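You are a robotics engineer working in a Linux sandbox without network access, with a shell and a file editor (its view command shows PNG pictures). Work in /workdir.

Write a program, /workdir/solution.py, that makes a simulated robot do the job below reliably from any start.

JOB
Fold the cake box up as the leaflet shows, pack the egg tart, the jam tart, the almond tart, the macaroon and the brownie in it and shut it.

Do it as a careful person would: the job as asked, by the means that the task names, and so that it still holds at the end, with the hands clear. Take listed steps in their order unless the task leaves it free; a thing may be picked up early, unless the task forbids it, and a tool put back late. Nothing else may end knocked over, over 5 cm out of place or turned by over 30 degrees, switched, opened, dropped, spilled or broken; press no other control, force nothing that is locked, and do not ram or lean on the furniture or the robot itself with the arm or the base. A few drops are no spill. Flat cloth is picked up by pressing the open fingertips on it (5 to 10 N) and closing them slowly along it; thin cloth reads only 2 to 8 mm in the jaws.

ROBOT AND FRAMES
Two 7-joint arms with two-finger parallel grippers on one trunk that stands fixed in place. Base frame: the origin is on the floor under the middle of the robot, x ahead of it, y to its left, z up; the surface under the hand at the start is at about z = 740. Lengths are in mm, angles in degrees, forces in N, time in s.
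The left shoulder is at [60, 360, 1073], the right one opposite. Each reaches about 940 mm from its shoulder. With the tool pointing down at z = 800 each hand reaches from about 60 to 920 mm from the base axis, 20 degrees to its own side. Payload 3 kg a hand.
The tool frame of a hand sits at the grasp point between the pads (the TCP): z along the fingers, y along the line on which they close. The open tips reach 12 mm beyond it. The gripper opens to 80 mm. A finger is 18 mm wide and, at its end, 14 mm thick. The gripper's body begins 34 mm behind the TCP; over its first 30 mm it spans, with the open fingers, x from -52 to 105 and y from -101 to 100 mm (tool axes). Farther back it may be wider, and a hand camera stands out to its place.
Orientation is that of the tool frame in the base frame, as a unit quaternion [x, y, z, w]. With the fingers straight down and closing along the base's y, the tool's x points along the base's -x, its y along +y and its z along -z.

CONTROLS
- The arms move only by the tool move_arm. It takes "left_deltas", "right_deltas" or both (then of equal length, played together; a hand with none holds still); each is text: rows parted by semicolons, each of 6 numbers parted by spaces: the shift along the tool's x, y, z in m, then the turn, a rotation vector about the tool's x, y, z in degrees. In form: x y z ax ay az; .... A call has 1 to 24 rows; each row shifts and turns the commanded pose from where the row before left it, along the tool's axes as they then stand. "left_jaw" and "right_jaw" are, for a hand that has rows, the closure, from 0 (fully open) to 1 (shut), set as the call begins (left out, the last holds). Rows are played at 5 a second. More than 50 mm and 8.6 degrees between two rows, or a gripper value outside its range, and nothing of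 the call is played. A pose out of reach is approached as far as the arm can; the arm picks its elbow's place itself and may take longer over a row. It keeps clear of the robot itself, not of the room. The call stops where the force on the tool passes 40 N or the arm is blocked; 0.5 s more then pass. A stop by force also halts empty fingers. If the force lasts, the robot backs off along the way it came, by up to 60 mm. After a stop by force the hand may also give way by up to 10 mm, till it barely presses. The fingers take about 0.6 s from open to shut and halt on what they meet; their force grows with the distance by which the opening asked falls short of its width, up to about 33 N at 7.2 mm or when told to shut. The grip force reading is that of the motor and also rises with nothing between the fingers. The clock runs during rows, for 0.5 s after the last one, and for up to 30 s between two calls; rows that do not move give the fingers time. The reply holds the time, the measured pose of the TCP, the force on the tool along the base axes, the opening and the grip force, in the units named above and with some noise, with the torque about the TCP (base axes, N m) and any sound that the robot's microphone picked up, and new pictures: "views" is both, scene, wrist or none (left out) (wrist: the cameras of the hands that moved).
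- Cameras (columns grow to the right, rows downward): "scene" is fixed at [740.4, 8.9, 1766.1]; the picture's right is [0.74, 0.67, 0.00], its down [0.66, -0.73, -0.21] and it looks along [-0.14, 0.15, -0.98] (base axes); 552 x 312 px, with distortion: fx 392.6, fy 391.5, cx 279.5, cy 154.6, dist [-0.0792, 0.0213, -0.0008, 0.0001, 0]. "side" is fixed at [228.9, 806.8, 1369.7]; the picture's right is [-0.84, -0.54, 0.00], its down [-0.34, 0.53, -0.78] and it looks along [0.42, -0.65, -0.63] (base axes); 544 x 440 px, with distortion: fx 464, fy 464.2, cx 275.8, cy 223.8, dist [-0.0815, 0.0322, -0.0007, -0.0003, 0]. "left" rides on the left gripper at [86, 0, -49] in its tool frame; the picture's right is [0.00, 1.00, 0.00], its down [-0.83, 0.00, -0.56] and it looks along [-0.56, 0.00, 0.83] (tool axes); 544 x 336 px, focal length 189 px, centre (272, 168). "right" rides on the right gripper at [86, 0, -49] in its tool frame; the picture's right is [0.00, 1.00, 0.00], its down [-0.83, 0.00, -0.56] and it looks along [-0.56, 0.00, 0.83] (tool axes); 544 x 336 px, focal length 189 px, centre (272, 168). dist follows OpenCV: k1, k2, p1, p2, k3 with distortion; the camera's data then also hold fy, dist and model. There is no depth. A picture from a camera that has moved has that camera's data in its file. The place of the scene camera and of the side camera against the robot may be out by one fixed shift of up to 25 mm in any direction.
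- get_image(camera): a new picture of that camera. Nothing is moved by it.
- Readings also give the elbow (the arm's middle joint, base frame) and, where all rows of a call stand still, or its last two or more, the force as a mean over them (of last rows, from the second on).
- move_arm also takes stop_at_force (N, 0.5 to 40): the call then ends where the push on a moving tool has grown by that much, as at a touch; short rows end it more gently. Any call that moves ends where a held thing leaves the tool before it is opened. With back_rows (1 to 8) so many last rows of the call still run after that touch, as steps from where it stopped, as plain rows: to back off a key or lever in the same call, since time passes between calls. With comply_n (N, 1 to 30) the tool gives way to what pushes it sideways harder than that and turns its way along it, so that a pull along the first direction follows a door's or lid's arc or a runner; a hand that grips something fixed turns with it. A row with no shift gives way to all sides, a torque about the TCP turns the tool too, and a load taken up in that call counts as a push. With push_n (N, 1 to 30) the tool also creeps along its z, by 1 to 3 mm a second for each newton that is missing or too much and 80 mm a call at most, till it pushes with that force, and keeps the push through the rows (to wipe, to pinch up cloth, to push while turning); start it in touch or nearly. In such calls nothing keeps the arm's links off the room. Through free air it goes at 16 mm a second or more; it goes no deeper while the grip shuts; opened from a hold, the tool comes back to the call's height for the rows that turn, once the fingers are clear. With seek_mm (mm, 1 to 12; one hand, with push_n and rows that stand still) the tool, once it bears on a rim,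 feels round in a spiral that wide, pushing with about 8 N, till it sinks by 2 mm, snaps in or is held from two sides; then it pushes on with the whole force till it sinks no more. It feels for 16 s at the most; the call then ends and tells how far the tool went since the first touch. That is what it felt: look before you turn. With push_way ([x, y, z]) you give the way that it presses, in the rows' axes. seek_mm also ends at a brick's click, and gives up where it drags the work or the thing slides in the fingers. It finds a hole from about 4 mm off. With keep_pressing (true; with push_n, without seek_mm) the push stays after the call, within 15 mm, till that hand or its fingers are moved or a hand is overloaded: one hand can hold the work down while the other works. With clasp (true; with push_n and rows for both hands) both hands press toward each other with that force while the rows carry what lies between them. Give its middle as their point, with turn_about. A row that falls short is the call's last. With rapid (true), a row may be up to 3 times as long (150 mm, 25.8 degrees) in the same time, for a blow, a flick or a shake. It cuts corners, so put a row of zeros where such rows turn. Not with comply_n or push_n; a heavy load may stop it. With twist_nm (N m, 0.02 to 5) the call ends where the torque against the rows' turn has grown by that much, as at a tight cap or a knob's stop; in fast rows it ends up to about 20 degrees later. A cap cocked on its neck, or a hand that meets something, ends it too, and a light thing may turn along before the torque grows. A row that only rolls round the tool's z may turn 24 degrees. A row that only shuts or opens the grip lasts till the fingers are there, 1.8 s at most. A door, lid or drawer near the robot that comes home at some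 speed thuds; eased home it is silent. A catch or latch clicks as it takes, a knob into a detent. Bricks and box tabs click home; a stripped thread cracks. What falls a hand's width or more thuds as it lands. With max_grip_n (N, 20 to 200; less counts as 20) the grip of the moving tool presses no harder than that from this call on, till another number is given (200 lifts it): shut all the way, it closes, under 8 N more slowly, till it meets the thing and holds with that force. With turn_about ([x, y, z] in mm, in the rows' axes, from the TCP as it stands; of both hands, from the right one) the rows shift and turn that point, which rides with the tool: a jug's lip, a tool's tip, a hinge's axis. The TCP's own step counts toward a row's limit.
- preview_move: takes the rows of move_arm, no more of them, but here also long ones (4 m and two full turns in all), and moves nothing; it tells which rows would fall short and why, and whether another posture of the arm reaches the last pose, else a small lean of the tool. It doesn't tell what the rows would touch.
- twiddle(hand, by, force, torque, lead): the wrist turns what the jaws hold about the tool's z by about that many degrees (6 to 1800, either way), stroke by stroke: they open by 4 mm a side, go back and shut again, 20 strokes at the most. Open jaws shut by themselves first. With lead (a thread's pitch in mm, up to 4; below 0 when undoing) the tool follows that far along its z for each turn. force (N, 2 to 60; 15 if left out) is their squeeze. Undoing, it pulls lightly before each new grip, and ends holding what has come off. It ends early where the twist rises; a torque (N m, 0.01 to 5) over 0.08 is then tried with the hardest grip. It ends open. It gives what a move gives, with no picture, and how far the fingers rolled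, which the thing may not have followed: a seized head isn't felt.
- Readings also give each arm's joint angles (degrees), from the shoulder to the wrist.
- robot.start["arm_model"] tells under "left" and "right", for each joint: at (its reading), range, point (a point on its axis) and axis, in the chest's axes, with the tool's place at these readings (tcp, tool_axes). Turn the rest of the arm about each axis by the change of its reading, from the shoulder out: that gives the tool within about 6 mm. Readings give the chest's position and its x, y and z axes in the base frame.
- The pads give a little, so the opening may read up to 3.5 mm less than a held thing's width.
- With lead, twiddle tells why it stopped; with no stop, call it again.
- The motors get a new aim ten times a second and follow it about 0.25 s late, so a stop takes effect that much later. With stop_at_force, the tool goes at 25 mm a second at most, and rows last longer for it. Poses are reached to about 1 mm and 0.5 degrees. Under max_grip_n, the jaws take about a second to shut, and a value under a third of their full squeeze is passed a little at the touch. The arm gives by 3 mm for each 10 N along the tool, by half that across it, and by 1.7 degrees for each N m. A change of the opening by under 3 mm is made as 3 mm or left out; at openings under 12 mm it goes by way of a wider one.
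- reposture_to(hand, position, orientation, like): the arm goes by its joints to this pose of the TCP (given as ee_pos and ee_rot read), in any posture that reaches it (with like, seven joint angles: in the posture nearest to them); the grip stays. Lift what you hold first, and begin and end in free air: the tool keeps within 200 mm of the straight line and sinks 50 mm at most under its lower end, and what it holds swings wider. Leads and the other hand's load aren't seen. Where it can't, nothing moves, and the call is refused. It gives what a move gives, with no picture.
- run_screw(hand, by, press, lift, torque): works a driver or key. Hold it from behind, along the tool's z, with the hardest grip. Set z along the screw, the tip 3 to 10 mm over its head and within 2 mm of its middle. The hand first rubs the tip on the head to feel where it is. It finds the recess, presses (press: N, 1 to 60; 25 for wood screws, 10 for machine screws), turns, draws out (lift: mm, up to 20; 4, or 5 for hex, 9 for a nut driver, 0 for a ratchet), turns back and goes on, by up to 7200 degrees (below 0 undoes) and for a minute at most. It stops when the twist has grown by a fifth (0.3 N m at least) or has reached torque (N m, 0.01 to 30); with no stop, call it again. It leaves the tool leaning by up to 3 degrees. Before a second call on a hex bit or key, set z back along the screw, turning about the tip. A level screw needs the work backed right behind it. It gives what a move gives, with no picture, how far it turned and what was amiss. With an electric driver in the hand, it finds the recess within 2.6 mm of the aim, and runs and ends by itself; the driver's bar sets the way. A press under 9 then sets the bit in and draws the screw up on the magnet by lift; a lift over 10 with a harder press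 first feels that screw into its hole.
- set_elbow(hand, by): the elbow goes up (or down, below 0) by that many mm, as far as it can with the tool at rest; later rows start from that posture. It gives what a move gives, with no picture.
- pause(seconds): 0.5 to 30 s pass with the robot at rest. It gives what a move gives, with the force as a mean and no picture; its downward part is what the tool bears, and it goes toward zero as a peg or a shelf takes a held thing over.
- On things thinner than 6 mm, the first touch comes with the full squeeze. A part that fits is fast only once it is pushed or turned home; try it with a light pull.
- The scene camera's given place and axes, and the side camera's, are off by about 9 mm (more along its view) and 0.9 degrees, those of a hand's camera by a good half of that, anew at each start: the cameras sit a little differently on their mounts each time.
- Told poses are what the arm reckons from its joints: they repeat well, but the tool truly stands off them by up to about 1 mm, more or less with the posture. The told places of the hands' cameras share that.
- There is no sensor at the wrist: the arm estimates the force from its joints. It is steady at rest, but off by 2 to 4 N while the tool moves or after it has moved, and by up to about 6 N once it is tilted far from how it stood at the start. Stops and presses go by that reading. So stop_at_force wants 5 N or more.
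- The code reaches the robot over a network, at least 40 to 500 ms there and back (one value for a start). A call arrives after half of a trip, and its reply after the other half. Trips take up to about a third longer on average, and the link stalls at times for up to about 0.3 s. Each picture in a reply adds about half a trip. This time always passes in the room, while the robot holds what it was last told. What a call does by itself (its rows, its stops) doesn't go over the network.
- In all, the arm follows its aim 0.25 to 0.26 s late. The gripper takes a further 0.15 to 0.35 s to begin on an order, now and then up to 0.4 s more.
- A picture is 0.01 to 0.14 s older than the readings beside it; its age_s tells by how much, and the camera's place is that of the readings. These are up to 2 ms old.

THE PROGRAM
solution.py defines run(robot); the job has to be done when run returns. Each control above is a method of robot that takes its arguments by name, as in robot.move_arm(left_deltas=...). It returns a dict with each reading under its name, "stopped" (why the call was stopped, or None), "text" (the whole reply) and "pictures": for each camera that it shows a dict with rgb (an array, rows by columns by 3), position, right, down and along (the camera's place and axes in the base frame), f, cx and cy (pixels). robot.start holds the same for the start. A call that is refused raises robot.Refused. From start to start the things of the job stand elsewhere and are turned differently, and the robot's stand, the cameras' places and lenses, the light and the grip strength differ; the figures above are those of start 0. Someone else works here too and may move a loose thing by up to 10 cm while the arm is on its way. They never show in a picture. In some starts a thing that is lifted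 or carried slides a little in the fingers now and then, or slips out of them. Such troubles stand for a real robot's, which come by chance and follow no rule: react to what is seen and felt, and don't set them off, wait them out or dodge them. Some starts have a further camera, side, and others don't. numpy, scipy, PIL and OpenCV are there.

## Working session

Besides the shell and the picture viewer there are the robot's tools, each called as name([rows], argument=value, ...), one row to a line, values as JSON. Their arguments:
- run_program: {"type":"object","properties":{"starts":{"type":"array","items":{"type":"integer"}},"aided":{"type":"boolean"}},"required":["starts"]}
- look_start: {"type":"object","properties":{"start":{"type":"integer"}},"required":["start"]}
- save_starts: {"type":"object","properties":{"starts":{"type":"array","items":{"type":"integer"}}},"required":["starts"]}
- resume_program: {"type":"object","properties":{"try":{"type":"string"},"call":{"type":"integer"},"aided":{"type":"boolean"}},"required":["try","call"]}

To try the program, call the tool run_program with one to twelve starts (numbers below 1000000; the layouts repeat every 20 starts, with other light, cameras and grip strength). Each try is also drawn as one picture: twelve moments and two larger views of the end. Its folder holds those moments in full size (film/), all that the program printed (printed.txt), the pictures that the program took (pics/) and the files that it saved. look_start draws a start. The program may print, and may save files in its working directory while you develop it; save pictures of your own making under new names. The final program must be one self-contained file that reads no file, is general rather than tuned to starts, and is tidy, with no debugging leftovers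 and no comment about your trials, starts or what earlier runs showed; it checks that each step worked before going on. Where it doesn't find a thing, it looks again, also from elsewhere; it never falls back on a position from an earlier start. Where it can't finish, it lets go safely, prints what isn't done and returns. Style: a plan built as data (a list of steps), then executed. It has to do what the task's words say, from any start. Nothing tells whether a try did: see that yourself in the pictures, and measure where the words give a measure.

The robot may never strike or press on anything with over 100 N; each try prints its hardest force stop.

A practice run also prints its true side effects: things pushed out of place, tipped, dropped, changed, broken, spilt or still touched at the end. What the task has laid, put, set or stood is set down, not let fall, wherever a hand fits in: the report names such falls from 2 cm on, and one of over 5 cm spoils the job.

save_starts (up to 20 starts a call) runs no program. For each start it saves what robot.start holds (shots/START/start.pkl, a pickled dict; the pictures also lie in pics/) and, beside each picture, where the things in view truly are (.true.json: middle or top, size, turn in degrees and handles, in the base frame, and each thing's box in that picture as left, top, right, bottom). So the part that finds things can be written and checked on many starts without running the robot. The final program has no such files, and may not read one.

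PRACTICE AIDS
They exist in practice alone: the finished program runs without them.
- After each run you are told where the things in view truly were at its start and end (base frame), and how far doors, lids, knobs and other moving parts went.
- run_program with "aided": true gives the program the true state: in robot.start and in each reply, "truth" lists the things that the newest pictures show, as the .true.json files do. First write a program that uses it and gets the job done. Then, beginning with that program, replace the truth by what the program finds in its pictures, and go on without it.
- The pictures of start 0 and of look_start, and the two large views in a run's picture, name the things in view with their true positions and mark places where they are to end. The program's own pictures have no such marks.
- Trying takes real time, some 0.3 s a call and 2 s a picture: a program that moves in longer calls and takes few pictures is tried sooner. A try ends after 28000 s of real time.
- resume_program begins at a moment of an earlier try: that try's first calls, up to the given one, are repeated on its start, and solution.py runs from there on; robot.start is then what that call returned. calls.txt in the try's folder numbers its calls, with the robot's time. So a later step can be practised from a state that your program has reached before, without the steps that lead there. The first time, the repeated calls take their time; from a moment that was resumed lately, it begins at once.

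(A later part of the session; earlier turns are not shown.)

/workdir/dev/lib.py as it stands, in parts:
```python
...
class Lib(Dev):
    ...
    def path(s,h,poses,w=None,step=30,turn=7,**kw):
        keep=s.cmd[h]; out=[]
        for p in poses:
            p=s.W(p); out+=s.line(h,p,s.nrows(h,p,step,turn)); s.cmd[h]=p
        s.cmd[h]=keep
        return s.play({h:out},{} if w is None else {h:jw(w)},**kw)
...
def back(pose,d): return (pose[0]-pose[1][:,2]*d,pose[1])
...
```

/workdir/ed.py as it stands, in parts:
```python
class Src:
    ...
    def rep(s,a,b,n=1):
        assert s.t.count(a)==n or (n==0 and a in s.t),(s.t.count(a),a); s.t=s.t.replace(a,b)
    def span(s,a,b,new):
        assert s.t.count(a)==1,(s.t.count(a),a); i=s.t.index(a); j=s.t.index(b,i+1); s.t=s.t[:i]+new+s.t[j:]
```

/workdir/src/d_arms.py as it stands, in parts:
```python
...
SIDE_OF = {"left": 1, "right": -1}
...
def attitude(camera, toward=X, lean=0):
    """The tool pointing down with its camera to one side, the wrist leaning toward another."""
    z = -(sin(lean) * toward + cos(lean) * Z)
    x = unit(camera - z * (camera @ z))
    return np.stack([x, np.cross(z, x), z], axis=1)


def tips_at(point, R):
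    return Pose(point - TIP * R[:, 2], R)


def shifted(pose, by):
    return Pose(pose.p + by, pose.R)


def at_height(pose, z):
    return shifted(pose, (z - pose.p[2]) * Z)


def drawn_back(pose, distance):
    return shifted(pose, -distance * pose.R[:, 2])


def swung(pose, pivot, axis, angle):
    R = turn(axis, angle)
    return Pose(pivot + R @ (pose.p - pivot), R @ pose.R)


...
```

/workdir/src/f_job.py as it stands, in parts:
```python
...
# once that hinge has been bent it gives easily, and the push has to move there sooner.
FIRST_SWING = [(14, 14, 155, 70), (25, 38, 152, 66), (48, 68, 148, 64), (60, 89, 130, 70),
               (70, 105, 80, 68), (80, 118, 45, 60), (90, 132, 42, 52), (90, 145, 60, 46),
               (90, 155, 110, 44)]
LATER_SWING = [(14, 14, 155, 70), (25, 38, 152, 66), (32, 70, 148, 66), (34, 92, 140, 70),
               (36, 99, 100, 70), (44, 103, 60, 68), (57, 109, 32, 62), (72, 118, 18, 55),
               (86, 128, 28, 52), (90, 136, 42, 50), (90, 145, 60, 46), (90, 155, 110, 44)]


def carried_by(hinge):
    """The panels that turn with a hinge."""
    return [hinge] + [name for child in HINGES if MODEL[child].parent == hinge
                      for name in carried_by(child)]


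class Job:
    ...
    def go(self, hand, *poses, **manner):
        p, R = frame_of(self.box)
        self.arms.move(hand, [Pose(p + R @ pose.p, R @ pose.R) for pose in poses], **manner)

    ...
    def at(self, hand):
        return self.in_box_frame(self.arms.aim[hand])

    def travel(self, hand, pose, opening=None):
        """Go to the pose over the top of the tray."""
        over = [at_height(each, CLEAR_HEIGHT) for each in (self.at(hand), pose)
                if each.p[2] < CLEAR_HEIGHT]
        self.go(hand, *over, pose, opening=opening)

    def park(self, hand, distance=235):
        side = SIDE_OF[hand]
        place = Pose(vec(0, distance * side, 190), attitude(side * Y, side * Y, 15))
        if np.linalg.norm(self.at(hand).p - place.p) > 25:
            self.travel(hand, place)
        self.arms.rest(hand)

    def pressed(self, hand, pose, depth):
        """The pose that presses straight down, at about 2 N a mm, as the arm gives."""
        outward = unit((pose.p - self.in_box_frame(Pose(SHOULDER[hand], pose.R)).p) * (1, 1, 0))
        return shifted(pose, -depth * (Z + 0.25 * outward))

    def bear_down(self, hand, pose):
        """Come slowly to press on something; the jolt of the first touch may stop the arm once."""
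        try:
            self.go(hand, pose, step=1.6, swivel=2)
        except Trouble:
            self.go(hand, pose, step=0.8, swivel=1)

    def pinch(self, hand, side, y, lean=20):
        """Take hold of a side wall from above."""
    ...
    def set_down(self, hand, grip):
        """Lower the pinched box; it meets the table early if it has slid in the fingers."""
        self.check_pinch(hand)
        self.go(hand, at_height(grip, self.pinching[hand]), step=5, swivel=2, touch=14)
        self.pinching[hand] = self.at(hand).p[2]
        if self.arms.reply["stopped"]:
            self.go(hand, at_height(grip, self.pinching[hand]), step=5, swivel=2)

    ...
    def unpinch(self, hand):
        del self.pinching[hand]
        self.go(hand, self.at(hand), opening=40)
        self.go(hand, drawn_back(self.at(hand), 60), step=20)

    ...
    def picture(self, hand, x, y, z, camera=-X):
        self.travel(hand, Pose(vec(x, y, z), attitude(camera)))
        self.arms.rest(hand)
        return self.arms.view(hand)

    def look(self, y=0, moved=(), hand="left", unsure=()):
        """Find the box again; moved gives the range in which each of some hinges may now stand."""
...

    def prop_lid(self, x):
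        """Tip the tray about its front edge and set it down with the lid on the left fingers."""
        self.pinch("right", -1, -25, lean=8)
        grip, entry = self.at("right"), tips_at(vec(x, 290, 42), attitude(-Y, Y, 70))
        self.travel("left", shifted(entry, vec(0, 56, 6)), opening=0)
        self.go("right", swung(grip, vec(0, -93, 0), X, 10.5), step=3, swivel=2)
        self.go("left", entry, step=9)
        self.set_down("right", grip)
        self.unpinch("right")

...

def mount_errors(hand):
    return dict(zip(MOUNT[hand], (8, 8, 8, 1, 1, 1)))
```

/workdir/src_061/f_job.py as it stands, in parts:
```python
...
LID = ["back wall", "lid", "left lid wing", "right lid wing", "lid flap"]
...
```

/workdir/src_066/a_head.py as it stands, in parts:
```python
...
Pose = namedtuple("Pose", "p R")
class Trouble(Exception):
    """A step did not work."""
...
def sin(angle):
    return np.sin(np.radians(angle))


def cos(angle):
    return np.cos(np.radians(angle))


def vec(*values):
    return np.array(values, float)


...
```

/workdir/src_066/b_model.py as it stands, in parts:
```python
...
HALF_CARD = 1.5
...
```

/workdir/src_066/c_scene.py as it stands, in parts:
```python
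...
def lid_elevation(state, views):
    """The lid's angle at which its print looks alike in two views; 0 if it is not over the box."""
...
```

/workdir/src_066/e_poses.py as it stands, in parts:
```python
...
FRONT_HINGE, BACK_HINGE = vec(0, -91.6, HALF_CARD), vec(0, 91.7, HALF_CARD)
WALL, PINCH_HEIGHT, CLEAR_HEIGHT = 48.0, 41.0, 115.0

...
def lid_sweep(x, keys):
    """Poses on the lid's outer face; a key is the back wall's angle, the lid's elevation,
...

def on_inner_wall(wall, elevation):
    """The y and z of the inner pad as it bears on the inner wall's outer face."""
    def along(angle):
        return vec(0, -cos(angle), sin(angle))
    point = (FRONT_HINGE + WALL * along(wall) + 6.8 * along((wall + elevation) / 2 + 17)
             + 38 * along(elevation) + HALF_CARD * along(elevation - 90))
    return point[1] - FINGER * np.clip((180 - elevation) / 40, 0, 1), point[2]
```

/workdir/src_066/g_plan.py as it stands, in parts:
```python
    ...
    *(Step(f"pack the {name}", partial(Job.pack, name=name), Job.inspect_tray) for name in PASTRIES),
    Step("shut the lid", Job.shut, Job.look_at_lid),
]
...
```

```bash
cd /workdir && ./lg 067_start13 23 200 | head -90; cat dev/wshut.py; cat lg; cat sm; ls runs | tail -20
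```

```text
STEP 23 call 522 t946 shut the lid
 523 t948 r pinch:813<prop_lid:1428 n5 p[-87. -30.8 85.9] F[1.7 0.3 0.8] o54/0 
 524 t950 r pinch:814<prop_lid:1428<swing_lid:1438 n4 p[-86.6 -25.3 40.8] F[0.5 2. 1.3] o54/0 
 525 t952 r pinch:816<prop_lid:1428<swing_lid:1438 n4 p[-86.8 -25.6 40.6] F[1. 1.2 1.1] o3/36 
 526 t958 l prop_lid:1430<swing_lid:1438 n24 p[-10.1 343.8 123.1] F[0.1 -1.5 -0.1] o0/25 
 527 t959 l prop_lid:1430<swing_lid:1438 n5 p[-12.2 357.3 52.3] F[0.4 -0.9 -1. ] o0/25 
 528 t961 r prop_lid:1431<swing_lid:1438<shut:1475 n6 p[-86.4 -33.8 52.9] F[1.3 1.6 -2. ] o3/34 
 529 t963 l prop_lid:1432<swing_lid:1438<shut:1475 n7 p[-12.3 301.7 45.8] F[0.1 -0. -2.1] o0/25 
 530 t965 r set_down:834<prop_lid:1433<swing_lid:1438 n6 p[-86.2 -25.6 41.1] F[0.2 2.3 0.3] o3/35 
 531 t967 r unpinch:848<prop_lid:1434<swing_lid:1438 n1 p[-86.6 -25.5 41. ] F[0.2 1.8 1.1] o40/0 
 532 t968 r unpinch:849<prop_lid:1434<swing_lid:1438 n3 p[-86.6 -33.4 100.4] F[2. 0.6 -1.2] o40/0 
 533 t973 r swing_lid:1441<shut:1475 n24 p[-22.5 -87.2 114.6] F[1.7 0.9 -1.5] o60/0 
 534 t975 r swing_lid:1441<shut:1475 n6 p[-12.4 -95.4 71.9] F[2.9 1.5 -1.2] o60/0 
 535 t978 r bear_down:805<swing_lid:1442<shut:1475 n11 p[-12.7 -96.6 64. ] F[1.4 -1. 22.9] o60/0 
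 536 t984 l swing_lid:1443<shut:1475 n24 p[-11.8 151.9 179.5] F[-0.5 -0.7 -2.3] o0/25 
 537 t989 l swing_lid:1443<shut:1475 n24 p[-11.9 2.8 108.7] F[-0. -1.1 0.3] o0/25 
 538 t990 r swing_lid:1445<shut:1475 n3 p[-12.2 -96.3 67.5] F[1.9 0.1 -1.4] o60/0 
 539 t992 r swing_lid:1446<shut:1475 n4 p[-11.5 -159.4 97.1] F[2.6 0.6 -2.1] o60/0 
 540 t998 r park:794<swing_lid:1447 n24 p[-1.6 -224.5 178.1] F[1.4 1.3 -1. ] o60/0 
 541 t999 r park:794<swing_lid:1447 n4 p[0.1 -236.2 189. ] F[1.8 2.3 -0.2] o60/0 
 542 t1001 r tuck_flap:1455<shut:1476 n4 p[1. -182.9 76.5] F[0. 1.3 0.5] o0/27 
 543 t1002 l tuck_flap:1456<shut:1476 n4 p[-11. -3.5 95.4] F[1.1 -0.4 0. ] o0/26 
 544 t1004 r tuck_flap:1458<shut:1476 n2 p[0.6 -124.6 84.2] F[1.5 -0.3 -1.2] o0/27 
 545 t1007 r tuck_flap:1459<shut:1476 n11 p[0.6 -87.3 71.4] F[0.6 -1.8 -0.3] o0/27 
 546 t1009 l tuck_flap:1460<shut:1476 n7 p[-11.3 -4.8 91.8] F[-4.5 4.1 23. ] o0/25 
 547 t1011 r tuck_flap:1464<shut:1476 n5 p[2.4 -86.2 72.6] F[2.1 -12.7 5.6] o0/27 
 548 t1012 r tuck_flap:1464<shut:1476 n4 p[3.4 -84.1 73. ] F[2. -19.7 7.3] o0/27 
 549 t1014 r tuck_flap:1464<shut:1476 n4 p[4.4 -80.4 73.9] F[1.7 -26.4 9.4] o0/27 
 550 t1016 r tuck_flap:1466<shut:1476 n9 p[0.4 -103.2 72.6] F[1.6 1.5 -0.3] o0/27 
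 551 t1018 r tuck_flap:1467<shut:1476 n3 p[0.1 -183.8 96.6] F[1.6 0.8 -0.4] o0/28 
PRINT Could not shut the lid: the flap does not go in behind the front wall
 552 t1019 r release:871<let_go:856 n1 p[-0.2 -183.6 96.8] F[2.3 0.9 -0.7] o0/28 
 553 t1020 r release:872<let_go:856 n6 p[-0.3 -219.5 157.3] F[1.7 1.8 -0.8] o0/28 
 554 t1022 r park:794<let_go:856 n3 p[0.1 -235.6 190.5] F[1.4 0.2 -1.5] o0/27 
 555 t1023 l release:871<let_go:856 n1 p[-9.7 -4.1 91.4] F[-1.5 5.5 21.5] o0/25 
 556 t1024 l release:872<let_go:856 n6 p[-11.6 38.1 138.7] F[0.6 0.1 -2.3] o0/25 
 557 t1030 l park:794<let_go:856 n24 p[-0.9 220.1 185.1] F[0.9 -0.7 0. ] o0/25 
 558 t1031 l park:794<let_go:856 n2 p[0.3 234.4 189.5] F[2.3 -1.2 0.2] o0/24 
 559 t1034 l picture:877<measure_lid:1485 n14 p[-44.4 -54.6 225.2] F[1. 0.2 0.7] o0/26 
 560 t1034 pic left picture:879<measure_lid:1485<look_at_lid:1491
 561 t1036 l picture:877<measure_lid:1485 n4 p[-43.6 55.3 226. ] F[1.2 -1.4 1.1] o0/25 
 562 t1036 pic left picture:879<measure_lid:1485<look_at_lid:1491
 563 t1040 l park:794<measure_lid:1486 n13 p[-1. 234.6 189.1] F[1.9 -1.5 1.4] o0/26 
LID elevation 0.0 tru [509.0, 128.0, 741.0] 2.0 BW=51 LB=89 LW=90 LS=90 LID=48 FL=66 RW=92 WT=93
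 564 t1043 r picture:877<look:889 n14 p[-45.1 -69.4 164.4] F[1. 0.4 0.6] o0/27 
 565 t1043 pic right picture:879<look:889<look_at_lid:1492
LOOK est [510.2, 123.7] 2.2 FW=89 IW=98 LB=85 LF=90 LW=91 LS=90 FL=66 RB=86 RF=90 RW=91 RS=90 WT=82 agree 0.61 cpu 0.1
 tru [509.0, 128.0, 741.0] 2.0 FW=89 IW=86 LF=90 LW=90 LS=90 LID=28 FL=60 RW=92 WT=93
 566 t1047 r park:794<look_at_lid:1493 n14 p[1. -235.6 189.3] F[2.1 0.3 1.6] o0/27 
 567 t1050 r pinch:813<prop_lid:1428 n8 p[-86.9 -30.2 86.1] F[0.8 -0.5 1.8] o54/0 
 568 t1051 r pinch:814<prop_lid:1428<swing_lid:1438 n4 p[-86.6 -24.1 41.9] F[1. 0.8 0.7] o54/0 
 569 t1053 r pinch:816<prop_lid:1428<swing_lid:1438 n4 p[-86.9 -24.4 41.5] F[1.5 0.5 1.1] o3/35 
 570 t1059 l prop_lid:1430<swing_lid:1438 n24 p[-10.8 338.8 126. ] F[-0.8 -2.2 -2.4] o0/25 
 571 t1061 l prop_lid:1430<swing_lid:1438 n6 p[-13.2 358.1 52.3] F[1.1 -2. -1. ] o0/26 
 572 t1063 r prop_lid:1431<swing_lid:1438<shut:1475 n6 p[-86.9 -33.2 53.7] F[2.9 1.4 -1.4] o3/35 
 573 t1065 l prop_lid:1432<swing_lid:1438<shut:1475 n7 p[-12.8 301.7 46.5] F[-0.1 -0.9 -0.9] o0/25 
 574 t1067 r set_down:834<prop_lid:1433<swing_lid:1438 n6 p[-86.9 -24.1 41.8] F[-0.4 -0.6 -0.8] o3/35 
 575 t1068 r unpinch:848<prop_lid:1434<swing_lid:1438 n1 p[-87. -23.9 41.9] F[-0.5 -0.3 0.1] o40/0 
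 576 t1070 r unpinch:849<prop_lid:1434<swing_lid:1438 n3 p[-87. -32.5 101.2] F[0.7 2.3 0. ] o40/0 
 577 t1075 r swing_lid:1441<shut:1475 n24 p[-22.9 -86.2 115.2] F[2.6 -0.1 -0.3] o60/0 
 578 t1077 r swing_lid:1441<shut:1475 n6 p[-12.4 -95. 73. ] F[2. 0. -1.3] o60/0 
 579 t1080 r bear_down:805<swing_lid:1442<shut:1475 n11 p[-13.3 -97.4 58.7] F[2.2 -0.9 2.5] o60/0 
 580 t1085 l swing_lid:1443<shut:1475 n24 p[-11.4 142.5 172.5] F[1. -1.3 -1.3] o0/25 
 581 t1091 l swing_lid:1443<shut:1475 n24 p[-11.2 53. 95.3] F[-1. -1.1 -1.8] o0/25 
 582 t1093 l swing_lid:1443<shut:1475 n6 p[-10.8 2.6 108.8] F[-0.2 -0.3 -0.6] o0/25 
 583 t1094 r swing_lid:1445<shut:1475 n3 p[-12.1 -95.5 68.2] F[3.3 1.9 -3.4] o60/0 
 584 t1096 r swing_lid:1446<shut:1475 n4 p[-12.3 -158.8 97.3] F[3.3 1.5 -2. ] o60/0 
 585 t1101 r park:794<swing_lid:1447 n24 p[-1.5 -223.4 179.1] F[1. 1.8 -0.6] o60/0 
 586 t1102 r park:794<swing_lid:1447 n4 p[-0.2 -235.2 189.9] F[1.2 2.3 0.8] o60/0 
 587 t1104 r tuck_flap:1455<shut:1476 n4 p[-0. -183.3 75.6] F[1.7 1.1 0.7] o0/26 
 588 t1106 l tuck_flap:1456<shut:1476 n4 p[-11.2 -4.1 96.1] F[1.7 -2. 0.6] o0/25 
 589 t1107 r tuck_flap:1458<shut:1476 n2 p[0.7 -125.3 84.2] F[1.1 -0.4 -1.1] o0/25 
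 590 t1110 r tuck_flap:1459<shut:1476 n11 p[0.6 -88. 71.7] F[1.3 -0.2 -1.1] o0/26 
 591 t1112 l tuck_flap:1460<shut:1476 n7 p[-11.1 -5.8 89.5] F[0.3 -0.9 0.4] o0/26 STOP stopped in row 7 (left hand): the force on the tool passed its limit at 54 N (th
PRINT Could not shut the lid: the left arm stopped: stopped in row 7 (left hand): the force on the tool passed its limit at 54 N (the readings are from after the stop); the commanded pose is now the m
 592 t1113 r release:871<let_go:856 n1 p[0.1 -88.8 72.4] F[1.9 0.3 -1.3] o0/26 
 593 t1115 r release:872<let_go:856 n6 p[0.5 -124.7 132.7] F[1.7 1.8 -1.4] o0/26 
 594 t1117 r park:794<let_go:856 n4 p[-0.4 -236.6 189.8] F[0.6 1.4 1. ] o0/26 
 595 t1118 l release:871<let_go:856 n1 p[-11.1 -5.9 89.5] F[0.9 -0.6 0.6] o0/0 
 596 t1119 l release:872<let_go:856 n6 p[-10.7 38.7 143.1] F[0.8 -1.4 -1.4] o0/0 
 597 t1125 l park:794<let_go:856 n24 p[-1.1 213.9 185.1] F[1.5 -1.9 -0.8] o0/0 
 598 t1126 l park:794<let_go:856 n3 p[-0. 236.1 190.3] F[-0.4 -0.5 0.4] o0/0 
 599 t1130 l picture:877<measure_lid:1485 n14 p[-43.9 -56.3 223.2] F[0.6 0.8 0.4] o0/0 
 600 t1130 pic left picture:879<measure_lid:1485<look_at_lid:1491
 601 t1131 l picture:877<measure_lid:1485 n4 p[-45.1 55.1 225.6] F[1.9 -0.6 0.7] o0/0 
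 602 t1131 pic left picture:879<measure_lid:1485<look_at_lid:1491
 603 t1135 l park:794<measure_lid:1486 n13 p[-0.4 235.6 190. ] F[0.8 -0.8 0.7] o0/0 
LID elevation 0.0 tru [510.0, 136.0, 741.0] 2.0 BW=45 LB=89 LW=90 LS=90 LID=48 FL=66 RW=91 WT=93
 604 t1139 r picture:877<look:889 n14 p[-45. -69.9 165.4] F[-0.1 1.2 0.6] o0/26 
 605 t1139 pic right picture:879<look:889<look_at_lid:1492
WATCH=('swing_lid','shut:','tuck_flap'); WATCHCAM=('scene',)
#!/bin/bash
# lg DIR [fromstep] : compact log
awk -v s="STEP ${2:-0} " 'index($0,s)==1{p=1} p||s=="STEP 0 "' /workdir/runs/$1/log.txt | sed 's/ q\[[^]]*\]//; s/travel:[0-9]*<//; s/  */ /g; s/\[ /[/g; s/SNAP  *[a-z]* //; s/ tilt0//' | cut -c1-${3:-150}
#!/bin/bash
# sm RUN : one-line-per-event summary of all starts of a run
for d in /workdir/runs/$1_start*; do echo "== $(basename $d): $(grep -c . $d/log.txt) lines, last $(grep '^STEP' $d/log.txt | tail -1 | cut -c1-60)"; awk '/^STEP/{s=$2} /PRINT|LID elev|REFUSED/{print "  s" s, substr($0,1,170)} /STOP/ && !/held thing/{i=index($0,"STOP"); print "  s" s, $1,$3,$4, substr($0,i,70)}' $d/log.txt; done
063_start11
063_start2
063_start4
063_start5
064_start2
065_start2
066_start0
066_start1
066_start3
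066_start6
066_start7
066_start8
067_start10
067_start11
067_start12
067_start13
067_start14
067_start9
068_start12
069_start12
```

```bash
cd /workdir && cp -r src src_067 && cat > tmp/p1.py <<'EOF'
import sys; sys.path.insert(0,'/workdir')
from ed import Src
with Src('e') as s:
    s.rep('''def on_inner_wall(''','''def astride_back(gap, z, lean):
    """The open jaws over the lid's hinge: one fingertip is on the lid, the other one at this
    height and this far behind the back wall."""
    corner = vec(SWING_X, BACK_HINGE[1] + HALF_CARD + gap, z)
    return tips_at(corner - 40 * vec(0, cos(lean), -sin(lean)), attitude(-X, Y, lean))


def at_flap(y, z):
    """Shut fingers with their leading corner at this place, to push the lid's flap back."""
    R = attitude(-Y, -Y, 30)
    return tips_at(vec(0, y, z) + 9 * R[:, 0], R)


def on_inner_wall(''')
    s.rep('WALL, PINCH_HEIGHT, CLEAR_HEIGHT = 48.0, 41.0, 115.0','WALL, PINCH_HEIGHT, CLEAR_HEIGHT, SWING_X = 48.0, 41.0, 115.0, -12.0')
with Src('f') as s:
    s.span('FIRST_SWING = [','def carried_by','''FIRST_SWING = [(14, 14, 155, 70), (25, 38, 152, 66), (48, 68, 148, 64), (60, 89, 130, 70),
               (70, 105, 80, 68), (80, 118, 36, 60), (90, 132, 26, 52), (90, 155, 28, 25)]
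LATER_SWING = [(14, 14, 155, 70), (25, 38, 152, 66), (32, 70, 148, 66), (34, 92, 140, 70),
               (36, 99, 100, 70), (44, 103, 60, 68), (57, 109, 32, 62), (72, 118, 18, 55),
               (90, 132, 26, 52), (90, 155, 28, 25)]


''')
    s.span('    def prop_lid(self, x):','def mount_errors','''    def prop_lid(self):
        """Tip the tray about its front edge and set it down with the lid on the left fingers."""
        self.pinch("right", -1, -25, lean=8)
        grip, entry = self.at("right"), tips_at(vec(SWING_X, 290, 42), attitude(-Y, Y, 70))
        self.travel("left", shifted(entry, vec(0, 56, 6)), opening=0)
        self.go("right", swung(grip, vec(0, -93, 0), X, 10.5), step=3, swivel=2)
        self.go("left", entry, step=9)
        self.set_down("right", grip)
        self.unpinch("right")

    def swing_lid(self):
        """Swing the lid up and over, while the right fingertips pin the front wall."""
        self.prop_lid()
        R = attitude(Y, -Y, 65)  # lying this low, the hand is out of the flap's way
        pin = tips_at(vec(SWING_X, -88.5, 51.5) + 9 * R[:, 0], R)
        self.travel("right", shifted(pin, 8 * Z), opening=60)
        self.bear_down("right", self.pressed("right", pin, 8))
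        self.go("left", *lid_sweep(SWING_X, LATER_SWING if "lid" in self.bent else FIRST_SWING))
        self.bent["lid"] = 65
        self.go("right", shifted(pin, 3 * Z), step=4)
        self.go("right", drawn_back(self.at("right"), 70), step=20)
        self.park("right")

    def tuck_flap(self):
        """Push the flap back and lower the lid until the flap's edge is behind the front wall."""
        self.go("right", at_flap(-170, 70), opening=0)
        self.go("right", at_flap(-112, 78))
        self.go("right", at_flap(-100, 78), at_flap(-76, 66), step=4)
        self.go("left", astride_back(0, 40, 18), swivel=1)
        self.go("right", at_flap(-90, 67), step=4)
        self.go("right", at_flap(-170, 90))

    def shut(self):
        """One left finger brings the lid down and presses it home; the other one backs the tray."""
        elevation, over_hinge = self.box["back wall"] + self.box["lid"], astride_back(13, 53, 17)
        if elevation < 120:
            self.swing_lid()
        else:
            self.travel("left", shifted(over_hinge, 80 * Z), opening=80)
        self.go("left", over_hinge, step=10)
        self.go("left", *[over_hinge] * 4, opening=80)
        self.go("left", astride_back(13, 40, 24), astride_back(0, 40, 24), step=3, swivel=2)
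        if elevation < 168:
            self.tuck_flap()
        self.go("left", astride_back(0, 40, 6), swivel=1, touch=16)
        self.go("left", *(drawn_back(self.at("left"), z) for z in (2, 5, 10, 20, 35, 60)))
        self.park("right")
        self.measure_lid()
        if self.box["back wall"] + self.box["lid"] < 177:
            raise Trouble("the lid is not shut")

    def measure_lid(self, find_tray=False):
        """The left hand keeps high, for the lid may have sprung up."""
        self.go("left", at_height(self.at("left"), 270))
        views = [self.picture("left", -45, y, 270) for y in (55, -55)]
        elevation = lid_elevation(self.box, views)
        self.box.update({"back wall": min(elevation, 88), "lid": max(elevation - 88, 0)})
        try:
            if find_tray:
                self.look(-70, unsure=LID)
        finally:
            self.go("left", at_height(self.at("left"), 270), Pose(vec(0, 235, 270), attitude(-X)))
            self.park("left")


''')
with Src('g') as s:
    s.rep('Job.shut, Job.look_at_lid)','Job.shut, partial(Job.measure_lid, find_tray=True))')
EOF
python3 tmp/p1.py && cat ed.py && grep -n 'hand="right"\|hand=' src/f_job.py | head; ./build from=067_start13:23 exp=wshut
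```

```text
class Src:
    def __init__(s,n): import glob; s.p=glob.glob(f'/workdir/src/{n}_*.py')[0]; s.t=open(s.p).read()
    def __enter__(s): return s
    def __exit__(s,e,*a):
        if e is None: open(s.p,'w').write(s.t)
    def rep(s,a,b,n=1):
        assert s.t.count(a)==n or (n==0 and a in s.t),(s.t.count(a),a); s.t=s.t.replace(a,b)
    def span(s,a,b,new):
        assert s.t.count(a)==1,(s.t.count(a),a); i=s.t.index(a); j=s.t.index(b,i+1); s.t=s.t[:i]+new+s.t[j:]
169:    def look(self, y=0, moved=(), hand="left", unsure=()):
resume 067_start13 call 522
```

resume_program(try="067_start13", call=522, aided=true)

```text
start 13: the program ran to its end; ended at 1378 s after 273 calls; force stops 0; side effects: none; picture: runs/070_start13/film.png
truly, at the start (base frame, mm): cake box middle [622.0, 159.0, 741.0], turned 3.0 degrees; egg tart middle [467.0, -76.0, 761.0], turned -93.0 degrees; cake box inside top [622.0, 161.0, 743.0], turned 3.0 degrees; jam tart middle [463.0, -160.0, 761.0], turned -89.0 degrees; almond tart middle [552.0, -81.0, 761.0], turned -85.0 degrees; macaroon middle [548.0, -165.0, 762.0], turned -81.0 degrees; brownie middle [635.0, -128.0, 761.0], turned -77.0 degrees; cake box left side middle [512.0, 154.0, 741.0], turned to 0.0 degrees (shut 90.0, open 0.0); blue saucer middle [670.0, -350.0, 758.0], turned -90.0 degrees; cake box left front ear middle [518.0, 37.0, 741.0], turned to -0.0 degrees (shut 90.0, open 0.0); cake box left back ear middle [506.0, 269.0, 741.0], turned to 0.0 degrees (shut 90.0, open 0.0); cake box front wall middle [628.0, 44.0, 741.0], turned to -0.0 degrees (shut 90.0, open 0.0); red napkin middle [518.0, -527.0, 768.0], its own corners [[497.0, -497.0, 741.0], [516.0, -651.0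, 741.0], [614.0, -463.0, 767.0], [532.0, -378.0, 749.0]], 21% lying open; cake box wall top middle [629.0, 16.0, 741.0], turned to -0.0 degrees (shut 90.0, open 0.0); cake box back wall middle [617.0, 275.0, 741.0], turned to -0.0 degrees (shut 90.0, open 0.0); cake box inner wall middle [631.0, -10.0, 741.0], turned to 0.0 degrees (shut 90.0, open 0.0)
truly, at the end (base frame, mm): cake box middle [498.0, 52.0, 741.0], turned 3.0 degrees; egg tart middle [455.0, 62.0, 754.0], turned -80.0 degrees; cake box inside top [498.0, 54.0, 743.0], turned 3.0 degrees; jam tart middle [539.0, 64.0, 754.0], turned -83.0 degrees; almond tart middle [496.0, 108.0, 754.0], turned -82.0 degrees; macaroon middle [468.0, 4.0, 755.0], turned -77.0 degrees; brownie middle [535.0, 9.0, 754.0], turned -86.0 degrees; cake box lid middle [494.0, 148.0, 862.0], turned to 55.3 degrees (shut 90.0, open 0.0); cake box lid flap middle [496.0, 104.0, 938.0], turned to 92.2 degrees (shut 90.0, open 0.0); cake box right lid wing middle [577.0, 133.0, 860.0], turned to 87.8 degrees (shut 90.0, open 0.0); cake box left lid wing middle [412.0, 125.0, 860.0], turned to 87.8 degrees (shut 90.0, open 0.0); brown pastry board middle [551.0, -128.0, 745.0], turned -91.0 degrees; cake box wall top middle [502.0, -36.0, 790.0], turned to 82.5 degrees (shut 90.0, open 0.0); cake box back wall middle [493.0, 159.0, 761.0], turned to 51.9 degrees (shut 90.0, open 0.0); cake box front wall middle [503.0, -40.0, 766.0], turned to 89.4 degrees (shut 90.0, open 0.0); cake box inner wall middle [502.0, -32.0, 767.0], turned to 96.6 degrees (shut 90.0, open 0.0)
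truly, parts that move: cake box left side turns from 90 (shut) to 0 (open) degrees: 0 at the start, 0 to 145.4 on the way, 89.5 at the end; cake box left front ear turns from 90 (shut) to 0 (open) degrees: -0 at the start, -16.5 to 159.4 on the way, 89.6 at the end; cake box left back ear turns from 90 (shut) to 0 (open) degrees: 0 at the start, -16.6 to 171.8 on the way, 89.1 at the end; cake box front wall turns from 90 (shut) to 0 (open) degrees: -0 at the start, -0 to 90.7 on the way, 89.4 at the end; cake box wall top turns from 90 (shut) to 0 (open) degrees: -0 at the start, -0 to 97.4 on the way, 82.5 at the end; cake box back wall turns from 90 (shut) to 0 (open) degrees: -0 at the start, -0.3 to 90.5 on the way, 51.9 at the end; cake box inner wall turns from 90 (shut) to 0 (open) degrees: 0 at the start, 0 to 107.7 on the way, 96.6 at the end; cake box right front ear turns from 90 (shut) to 0 (open) degrees: -0 at the start, -11.3 to 158.6 on the way, 89.6 at the end
Could not shut the lid: the lid is not shut
Could not shut the lid: the lid is not shut
Could not shut the lid: the lid is not shut
Could not shut the lid: the lid is not shut
FAILED at step 23 call 795
```

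```bash
cd /workdir && ./lg 070_start13 23 200 | head -90; ls runs/070_start13/pics | head -40
```

```text
STEP 23 call 522 t0 shut the lid
 523 t948 r pinch:825<prop_lid:1440 n5 p[-87. -31. 85.8] F[1.1 0.7 2.2] o54/0 
 524 t950 r pinch:826<prop_lid:1440<swing_lid:1450 n4 p[-86.8 -24.8 40.6] F[-0.7 2.1 0.8] o54/0 
 525 t952 r pinch:828<prop_lid:1440<swing_lid:1450 n4 p[-86.7 -25. 40.5] F[0.1 2. 1. ] o3/35 
 526 t957 l prop_lid:1442<swing_lid:1450 n24 p[-10.5 342.8 123. ] F[0.3 -2.2 -1.1] o0/25 
 527 t959 l prop_lid:1442<swing_lid:1450 n5 p[-11.9 357.6 52.4] F[-1.2 -1.9 -0.2] o0/26 
 528 t961 r prop_lid:1443<swing_lid:1450<shut:1474 n6 p[-86.6 -33.8 52.7] F[1.4 1.2 -1.3] o3/35 
[507.0, 111.0, 758.0] 1.0 tilt10 FW=90 IW=97 LB=90 LF=90 LW=90 LS=90 LID=-2 FL=66 WT=82
 530 t963 l prop_lid:1444<swing_lid:1450<shut:1474 n7 p[-11.7 302.2 45.8] F[-0.4 -1.8 -1.9] o0/25 
[507.0, 111.0, 758.0] 1.0 tilt10 FW=90 IW=97 LB=90 LF=90 LW=90 LS=90 LID=-2 FL=66 WT=82
 532 t965 r set_down:846<prop_lid:1445<swing_lid:1450 n6 p[-86.5 -24.9 41.2] F[-0.5 1.3 -0.5] o3/35 
 533 t967 r unpinch:860<prop_lid:1446<swing_lid:1450 n1 p[-86.4 -24.8 41.3] F[0.2 1.3 0.4] o40/0 
 534 t968 r unpinch:861<prop_lid:1446<swing_lid:1450 n3 p[-86.9 -33.5 100.1] F[1.9 1. -0.1] o40/0 
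 535 t974 r swing_lid:1453<shut:1474 n24 p[-22.8 -86.2 114.7] F[1.6 0.4 -1.6] o60/0 
[508.0, 113.0, 741.0] 1.0 FW=90 IW=97 LF=90 LW=90 FL=66 RF=90 RW=92 WT=82
 537 t976 r swing_lid:1453<shut:1474 n6 p[-12.4 -95.9 72.6] F[3.5 1.1 -0.6] o60/0 
[508.0, 113.0, 741.0] 1.0 FW=90 IW=97 LF=90 LW=90 FL=66 RF=90 RW=92 WT=82
 539 t979 r bear_down:817<swing_lid:1454<shut:1474 n11 p[-12.7 -97. 63.9] F[2. -0.5 22.3] o60/0 
[508.0, 113.0, 741.0] 1.0 FW=90 IW=97 LF=90 LW=90 FL=66 RF=91 RW=92 WT=82
 541 t984 l swing_lid:1455<shut:1474 n24 p[-12.3 151.7 179.6] F[-0.8 -0.4 -2.5] o0/25 
[508.0, 113.0, 741.0] 1.0 FW=90 IW=97 LF=90 LW=90 LID=8 FL=66 RF=91 RW=92 WT=82
 543 t990 l swing_lid:1455<shut:1474 n22 p[-11.6 73.1 74. ] F[0.5 2.3 0.8] o0/26 
[508.0, 113.0, 741.0] 1.0 BW=90 FW=90 IW=97 LB=90 LF=90 LID=63 FL=66 RF=91 WT=82
 545 t991 r swing_lid:1457<shut:1474 n3 p[-12.4 -96. 67.4] F[2.8 1.2 -1.6] o60/0 
[508.0, 113.0, 741.0] 1.0 BW=90 FW=89 IW=97 LB=90 LF=90 LID=64 FL=66 RF=90 WT=82
 547 t993 r swing_lid:1458<shut:1474 n4 p[-12.3 -160.2 96.7] F[1.8 1.3 -1.6] o60/0 
[508.0, 113.0, 741.0] 1.0 BW=90 FW=89 IW=97 LB=90 LW=90 LID=64 FL=66 RB=90 WT=82
 549 t999 r park:806<swing_lid:1459 n24 p[-1.9 -224.7 178.4] F[0.7 1.9 -1.6] o60/0 
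 550 t1000 r park:806<swing_lid:1459 n4 p[-0.2 -235.6 189.2] F[1.5 1. -0.2] o60/0 
 551 t1004 l shut:1477 n13 p[-11.4 71.8 76.2] F[1.1 -0.2 1.3] o0/26 
[500.0, 104.0, 741.0] 3.0 BW=90 LB=90 LW=90 LS=90 LID=58 FL=66 RB=90 RW=92 RS=89
 553 t1006 l shut:1478 n4 p[-11.3 72. 76.8] F[0. 1.6 0.1] o80/0 
[500.0, 59.0, 741.0] 2.0 BW=85 LB=90 LW=90 LS=90 LID=46 FL=66 RB=90 RW=92 RS=89
 555 t1009 l shut:1479 n9 p[-11.4 62.3 67.6] F[-0.7 1.9 0.1] o80/0 
[500.0, 59.0, 741.0] 2.0 BW=89 LB=90 LW=90 LS=90 LID=50 FL=66 RB=90 RW=92 RS=89
 557 t1011 r tuck_flap:1463<shut:1481 n4 p[-0.3 -184.3 75.7] F[0.4 1.3 -0.9] o0/27 
[501.0, 59.0, 741.0] 2.0 BW=89 FW=90 IW=97 LB=90 LF=90 RB=90 RF=90 WT=82
 559 t1012 r tuck_flap:1464<shut:1481 n2 p[0. -126.8 84.2] F[1.1 -2.1 -1.2] o0/27 
[501.0, 59.0, 741.0] 2.0 BW=90 FW=90 IW=97 LB=90 LF=90 FL=95 RB=90 RF=90 WT=82
 561 t1015 r tuck_flap:1465<shut:1481 n10 p[0.4 -90.6 71.5] F[3.7 -1.6 -1.3] o0/27 
[501.0, 58.0, 741.0] 2.0 BW=90 FW=90 IW=97 LB=90 LID=42 FL=154 RB=90 RF=90 WT=82
 563 t1017 l tuck_flap:1466<shut:1481 n6 p[-10. 60.7 71.3] F[-4.3 7.4 22.8] o80/0 
[501.0, 58.0, 741.0] 2.0 BW=90 FW=90 IW=97 LB=90 LID=45 FL=165 RB=90 RF=90 WT=82
 565 t1019 r tuck_flap:1467<shut:1481 n4 p[-0.3 -104.1 72.5] F[-0.2 -0.9 -4.5] o0/27 
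[501.0, 58.0, 741.0] 2.0 BW=90 FW=90 IW=97 LB=90 LID=49 FL=161 RB=90 RF=90 WT=82
 567 t1021 r tuck_flap:1468<shut:1481 n3 p[-0.2 -183.6 96.6] F[1.8 -0. -0.2] o0/27 
[501.0, 58.0, 741.0] 2.0 BW=87 FW=90 IW=97 LB=90 LID=65 FL=93 RB=90 RF=90 WT=82
 569 t1024 l shut:1482 n12 p[-11.3 54.4 58.4] F[-0. -1.8 6.6] o80/0 
[501.0, 58.0, 741.0] 2.0 BW=88 FW=90 IW=97 LB=89 LID=93 FL=92 RB=90 RF=90 WT=82
 571 t1026 l shut:1483 n6 p[-11.4 61. 115.6] F[1.3 0.5 0.3] o80/0 
[501.0, 58.0, 741.0] 2.0 BW=70 FW=90 IW=97 LB=89 LF=90 LW=90 LID=58 RF=90 WT=82
 573 t1028 r park:806<shut:1484 n4 p[0.3 -235.1 189.7] F[1.7 1.2 0.7] o0/27 
 574 t1030 l measure_lid:1491<shut:1485 n5 p[-11.2 59.6 269.5] F[1.8 -0.1 0.4] o80/0 
[501.0, 58.0, 741.0] 2.0 FW=90 IW=97 LW=90 LID=50 FL=92 RF=90 RW=91 WT=82
 576 t1032 l picture:889<measure_lid:1492 n1 p[-44.8 54.7 269.7] F[0.2 0.7 0. ] o80/0 
 577 t1032 pic left picture:891<measure_lid:1492<shut:1485
 578 t1034 l picture:889<measure_lid:1492 n4 p[-44.1 -54.7 269.7] F[0.9 0.1 1.7] o80/0 
 579 t1034 pic left picture:891<measure_lid:1492<shut:1485
LID elevation 0.0 tru [501.0, 58.0, 741.0] 2.0 FW=90 IW=97 LF=90 LW=90 LID=50 FL=92 RF=90 WT=82
 580 t1036 l measure_lid:1499<shut:1485 n10 p[0.4 234.5 269. ] F[-1.2 -1.2 0.7] o80/0 
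[501.0, 58.0, 741.0] 2.0 FW=90 IW=97 LF=90 LID=50 FL=92 RF=90 RS=89 WT=82
 582 t1041 l park:806<measure_lid:1500 n14 p[0.7 233.9 189.2] F[0.9 0.2 0.7] o80/0 
PRINT Could not shut the lid: the lid is not shut
 583 t1042 l measure_lid:1491 n3 p[-0.2 234.6 269.8] F[1.2 -1.3 -0.5] o80/0 
 584 t1046 l picture:889<measure_lid:1492 n14 p[-45.8 55.6 270.1] F[0.2 1.6 0.1] o80/0 
 585 t1046 pic left picture:891<measure_lid:1492
 586 t1048 l picture:889<measure_lid:1492 n4 p[-45. -54.8 270.3] F[1.3 -0.8 -0.3] o80/0 
 587 t1048 pic left picture:891<measure_lid:1492
LID elevation 0.0 tru [501.0, 58.0, 741.0] 2.0 FW=90 IW=97 LF=90 LW=90 LID=50 FL=92 RF=90 WT=82
 588 t1049 l picture:889<look:901 n4 p[-45. -69.9 164.4] F[-0.2 0.4 1.3] o80/0 
 589 t1049 pic left picture:891<look:901<measure_lid:1497
LOOK est [501.0, 58.1] 1.8 FW=89 IW=98 LB=90 LF=90 LW=91 LS=90 FL=66 RB=88 RF=90 RW=91 RS=90 WT=82 agree 0.49 cpu 1.0
 tru [501.0, 58.0, 741.0] 2.0 FW=90 IW=97 LF=90 LW=90 LS=90 LID=60 FL=98 RW=91 WT=82
 590 t1054 l measure_lid:1499 n12 p[0.1 234.7 269.4] F[1. 0.2 0. ] o80/0 
 591 t1058 l park:806<measure_lid:1500 n14 p[-0.1 234.4 189.1] F[0.4 0.2 0.6] o80/0 
 592 t1060 r pinch:825<prop_lid:1440 n7 p[-87.2 -31.5 85.5] F[1.2 -0.8 1.4] o54/0 
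 593 t1062 r pinch:826<prop_lid:1440<swing_lid:1450 n4 p[-86.7 -25.8 40.5] F[1.2 0.7 0.6] o54/0 
 594 t1064 r pinch:828<prop_lid:1440<swing_lid:1450 n4 p[-86.7 -26. 40.7] F[1.3 0.4 0.5] o3/35 
 595 t1069 l prop_lid:1442<swing_lid:1450 n24 p[-10.6 343.1 123. ] F[-0.5 -2. -0.2] o0/27 
 596 t1072 l prop_lid:1442<swing_lid:1450 n5 p[-11.8 357.3 52.1] F[-0.7 -1.9 -1.1] o0/27 
 597 t1074 r prop_lid:1443<swing_lid:1450<shut:1474 n6 p[-87.2 -33.9 52.2] F[1.6 1.2 -2.2] o3/34 
[501.0, 57.0, 758.0] 2.0 tilt10 BW=43 FW=90 IW=97 LB=89 LF=90 LW=90 LS=90 RF=90 WT=82
 599 t1076 l prop_lid:1444<swing_lid:1450<shut:1474 n7 p[-12.1 301.6 46.1] F[-1.1 -1. -0.9] o0/27 
[501.0, 57.0, 758.0] 2.0 tilt10 BW=43 FW=90 IW=97 LB=89 LF=90 LW=90 LS=90 RF=90 WT=82
 601 t1078 r set_down:846<prop_lid:1445<swing_lid:1450 n6 p[-86.7 -26.1 40.7] F[1.4 0.9 0. ] o3/35 
 602 t1079 r unpinch:860<prop_lid:1446<swing_lid:1450 n1 p[-86.7 -26.1 40.8] F[1.3 0.7 0.4] o40/0 
 603 t1081 r unpinch:861<prop_lid:1446<swing_lid:1450 n3 p[-87.4 -34.2 99.5] F[0.9 1.6 0.5] o40/0 
 604 t1086 r swing_lid:1453<shut:1474 n24 p[-23.2 -87.2 115. ] F[1.4 1.5 -2. ] o60/0 
[501.0, 58.0, 741.0] 2.0 FW=90 IW=97 LF=90 LS=90 LID=48 RF=90 RS=89 WT=82
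 606 t1088 r swing_lid:1453<shut:1474 n6 p[-12.9 -95.7 72.8] F[1.5 0.8 -0.7] o60/0 
578_right.json
578_right.png
586_scene.json
586_scene.png
588_scene.json
588_scene.png
593_scene.json
593_scene.png
595_scene.json
595_scene.png
597_scene.json
597_scene.png
599_scene.json
599_scene.png
601_scene.json
601_scene.png
603_scene.json
603_scene.png
605_scene.json
605_scene.png
609_scene.json
609_scene.png
611_scene.json
611_scene.png
613_scene.json
613_scene.png
615_scene.json
615_scene.png
617_scene.json
617_scene.png
619_scene.json
619_scene.png
621_scene.json
621_scene.png
623_scene.json
623_scene.png
625_scene.json
625_scene.png
627_scene.json
627_scene.png
```

```bash
cd /workdir && cat > tmp/p2.py <<'EOF'
import sys; sys.path.insert(0,'/workdir')
from ed import Src
with Src('f') as s:
    s.rep('(90, 155, 28, 25)','(90, 150, 28, 30)',2)
    s.rep('''        self.bent["lid"] = 65
''','''        self.bent["lid"] = 65
        self.go("left", astride_back(13, 51.5, 22))
        self.go("left", *[astride_back(13, 51.5, 22)] * 4, opening=80)
        self.go("left", astride_back(9, 42, 30), astride_back(0, 40, 31), step=3, swivel=2)
''')
    s.rep('"""Swing the lid up and over, while the right fingertips pin the front wall."""','"""Swing the lid over and get astride its hinge, while the right fingertips pin the front wall."""')
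    s.span('        elevation, over_hinge = ','        self.go("left", astride_back(0, 40, 6)','''        elevation = self.box["back wall"] + self.box["lid"]
        if elevation < 120:
            self.swing_lid()
        else:
            self.travel("left", astride_back(13, 120, 24), opening=80)
            self.go("left", astride_back(13, 40, 24), step=8)
        self.go("left", astride_back(0, 40, 24), step=3, swivel=2)
        if elevation < 168:
            self.tuck_flap()
''')
    s.rep('self.look(-70, unsure=LID)','self.look(-85, unsure=LID)')
    s.rep('def look(self, y=0, moved=(), hand="left", unsure=()):','def look(self, y=0, moved=(), unsure=()):')
    s.rep('vec(-30, 20 * SIDE_OF[hand], 70)','vec(-30, 20, 70)')
    s.rep('views = [self.picture(hand, *(nearest','views = [self.picture("left", *(nearest')
EOF
python3 tmp/p2.py && ./build from=067_start13:23 exp=wshut
```

```text
resume 067_start13 call 522
```

resume_program(try="067_start13", call=522, aided=true)

```text
start 13: the program ran to its end; ended at 1042 s after 62 calls; force stops 0; side effects: none; picture: runs/071_start13/film.png
truly, at the start (base frame, mm): cake box middle [622.0, 159.0, 741.0], turned 3.0 degrees; egg tart middle [467.0, -76.0, 761.0], turned -93.0 degrees; cake box inside top [622.0, 161.0, 743.0], turned 3.0 degrees; jam tart middle [463.0, -160.0, 761.0], turned -89.0 degrees; almond tart middle [552.0, -81.0, 761.0], turned -85.0 degrees; macaroon middle [548.0, -165.0, 762.0], turned -81.0 degrees; brownie middle [635.0, -128.0, 761.0], turned -77.0 degrees; cake box left side middle [512.0, 154.0, 741.0], turned to 0.0 degrees (shut 90.0, open 0.0); blue saucer middle [670.0, -350.0, 758.0], turned -90.0 degrees; cake box left front ear middle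 [518.0, 37.0, 741.0], turned to -0.0 degrees (shut 90.0, open 0.0); cake box left back ear middle [506.0, 269.0, 741.0], turned to 0.0 degrees (shut 90.0, open 0.0); cake box front wall middle [628.0, 44.0, 741.0], turned to -0.0 degrees (shut 90.0, open 0.0); red napkin middle [518.0, -527.0, 768.0], its own corners [[497.0, -497.0, 741.0], [516.0, -651.0, 741.0], [614.0, -463.0, 767.0], [532.0, -378.0, 749.0]], 21% lying open; cake box wall top middle [629.0, 16.0, 741.0], turned to -0.0 degrees (shut 90.0, open 0.0); cake box back wall middle [617.0, 275.0, 741.0], turned to -0.0 degrees (shut 90.0, open 0.0); cake box inner wall middle [631.0, -10.0, 741.0], turned to 0.0 degrees (shut 90.0, open 0.0)
truly, at the end (base frame, mm): cake box middle [508.0, 110.0, 741.0], turned 1.0 degrees; egg tart middle [464.0, 119.0, 754.0], turned -82.0 degrees; cake box inside top [508.0, 111.0, 743.0], turned 1.0 degrees; jam tart middle [548.0, 120.0, 754.0], turned -84.0 degrees; almond tart middle [506.0, 163.0, 754.0], turned -83.0 degrees; brownie middle [542.0, 64.0, 754.0], turned -88.0 degrees; brown pastry board middle [550.0, -123.0, 745.0], turned -93.0 degrees; cake box wall top middle [510.0, 21.0, 790.0], turned to 82.4 degrees (shut 90.0, open 0.0); cake box front wall middle [510.0, 18.0, 766.0], turned to 89.5 degrees (shut 90.0, open 0.0); cake box back wall middle [506.0, 202.0, 766.0], turned to 87.9 degrees (shut 90.0, open 0.0); cake box inner wall middle [510.0, 25.0, 767.0], turned to 96.7 degrees (shut 90.0, open 0.0); cake box lid flap middle [509.0, 29.0, 765.0], turned to 86.1 degrees (shut 90.0, open 0.0); cake box right back ear middle [565.0, 199.0, 766.0], turned to 90.2 degrees (shut 90.0, open 0.0); cake box left back ear middle [446.0, 197.0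, 766.0], turned to 89.5 degrees (shut 90.0, open 0.0); cake box lid middle [507.0, 116.0, 787.0], turned to 93.8 degrees (shut 90.0, open 0.0); cake box right lid wing middle [589.0, 116.0, 768.0], turned to 91.6 degrees (shut 90.0, open 0.0)
truly, parts that move: cake box left side turns from 90 (shut) to 0 (open) degrees: 0 at the start, 0 to 90.4 on the way, 89.8 at the end; cake box left front ear turns from 90 (shut) to 0 (open) degrees: -0 at the start, -0 to -0 on the way, -0 at the end; cake box left back ear turns from 90 (shut) to 0 (open) degrees: 0 at the start, 0 to 90.2 on the way, 89.5 at the end; cake box front wall turns from 90 (shut) to 0 (open) degrees: -0 at the start, -0 to 90.5 on the way, 89.5 at the end; cake box wall top turns from 90 (shut) to 0 (open) degrees: -0 at the start, -0 to 82.4 on the way, 82.4 at the end; cake box back wall turns from 90 (shut) to 0 (open) degrees: -0 at the start, -0 to 90.6 on the way, 87.9 at the end; cake box inner wall turns from 90 (shut) to 0 (open) degrees: 0 at the start, 0 to 96.8 on the way, 96.7 at the end; cake box right side turns from 90 (shut) to 0 (open) degrees: 88.8 at the start, 88.8 to 89.5 on the way, 89.5 at the end
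done, calls 584
```

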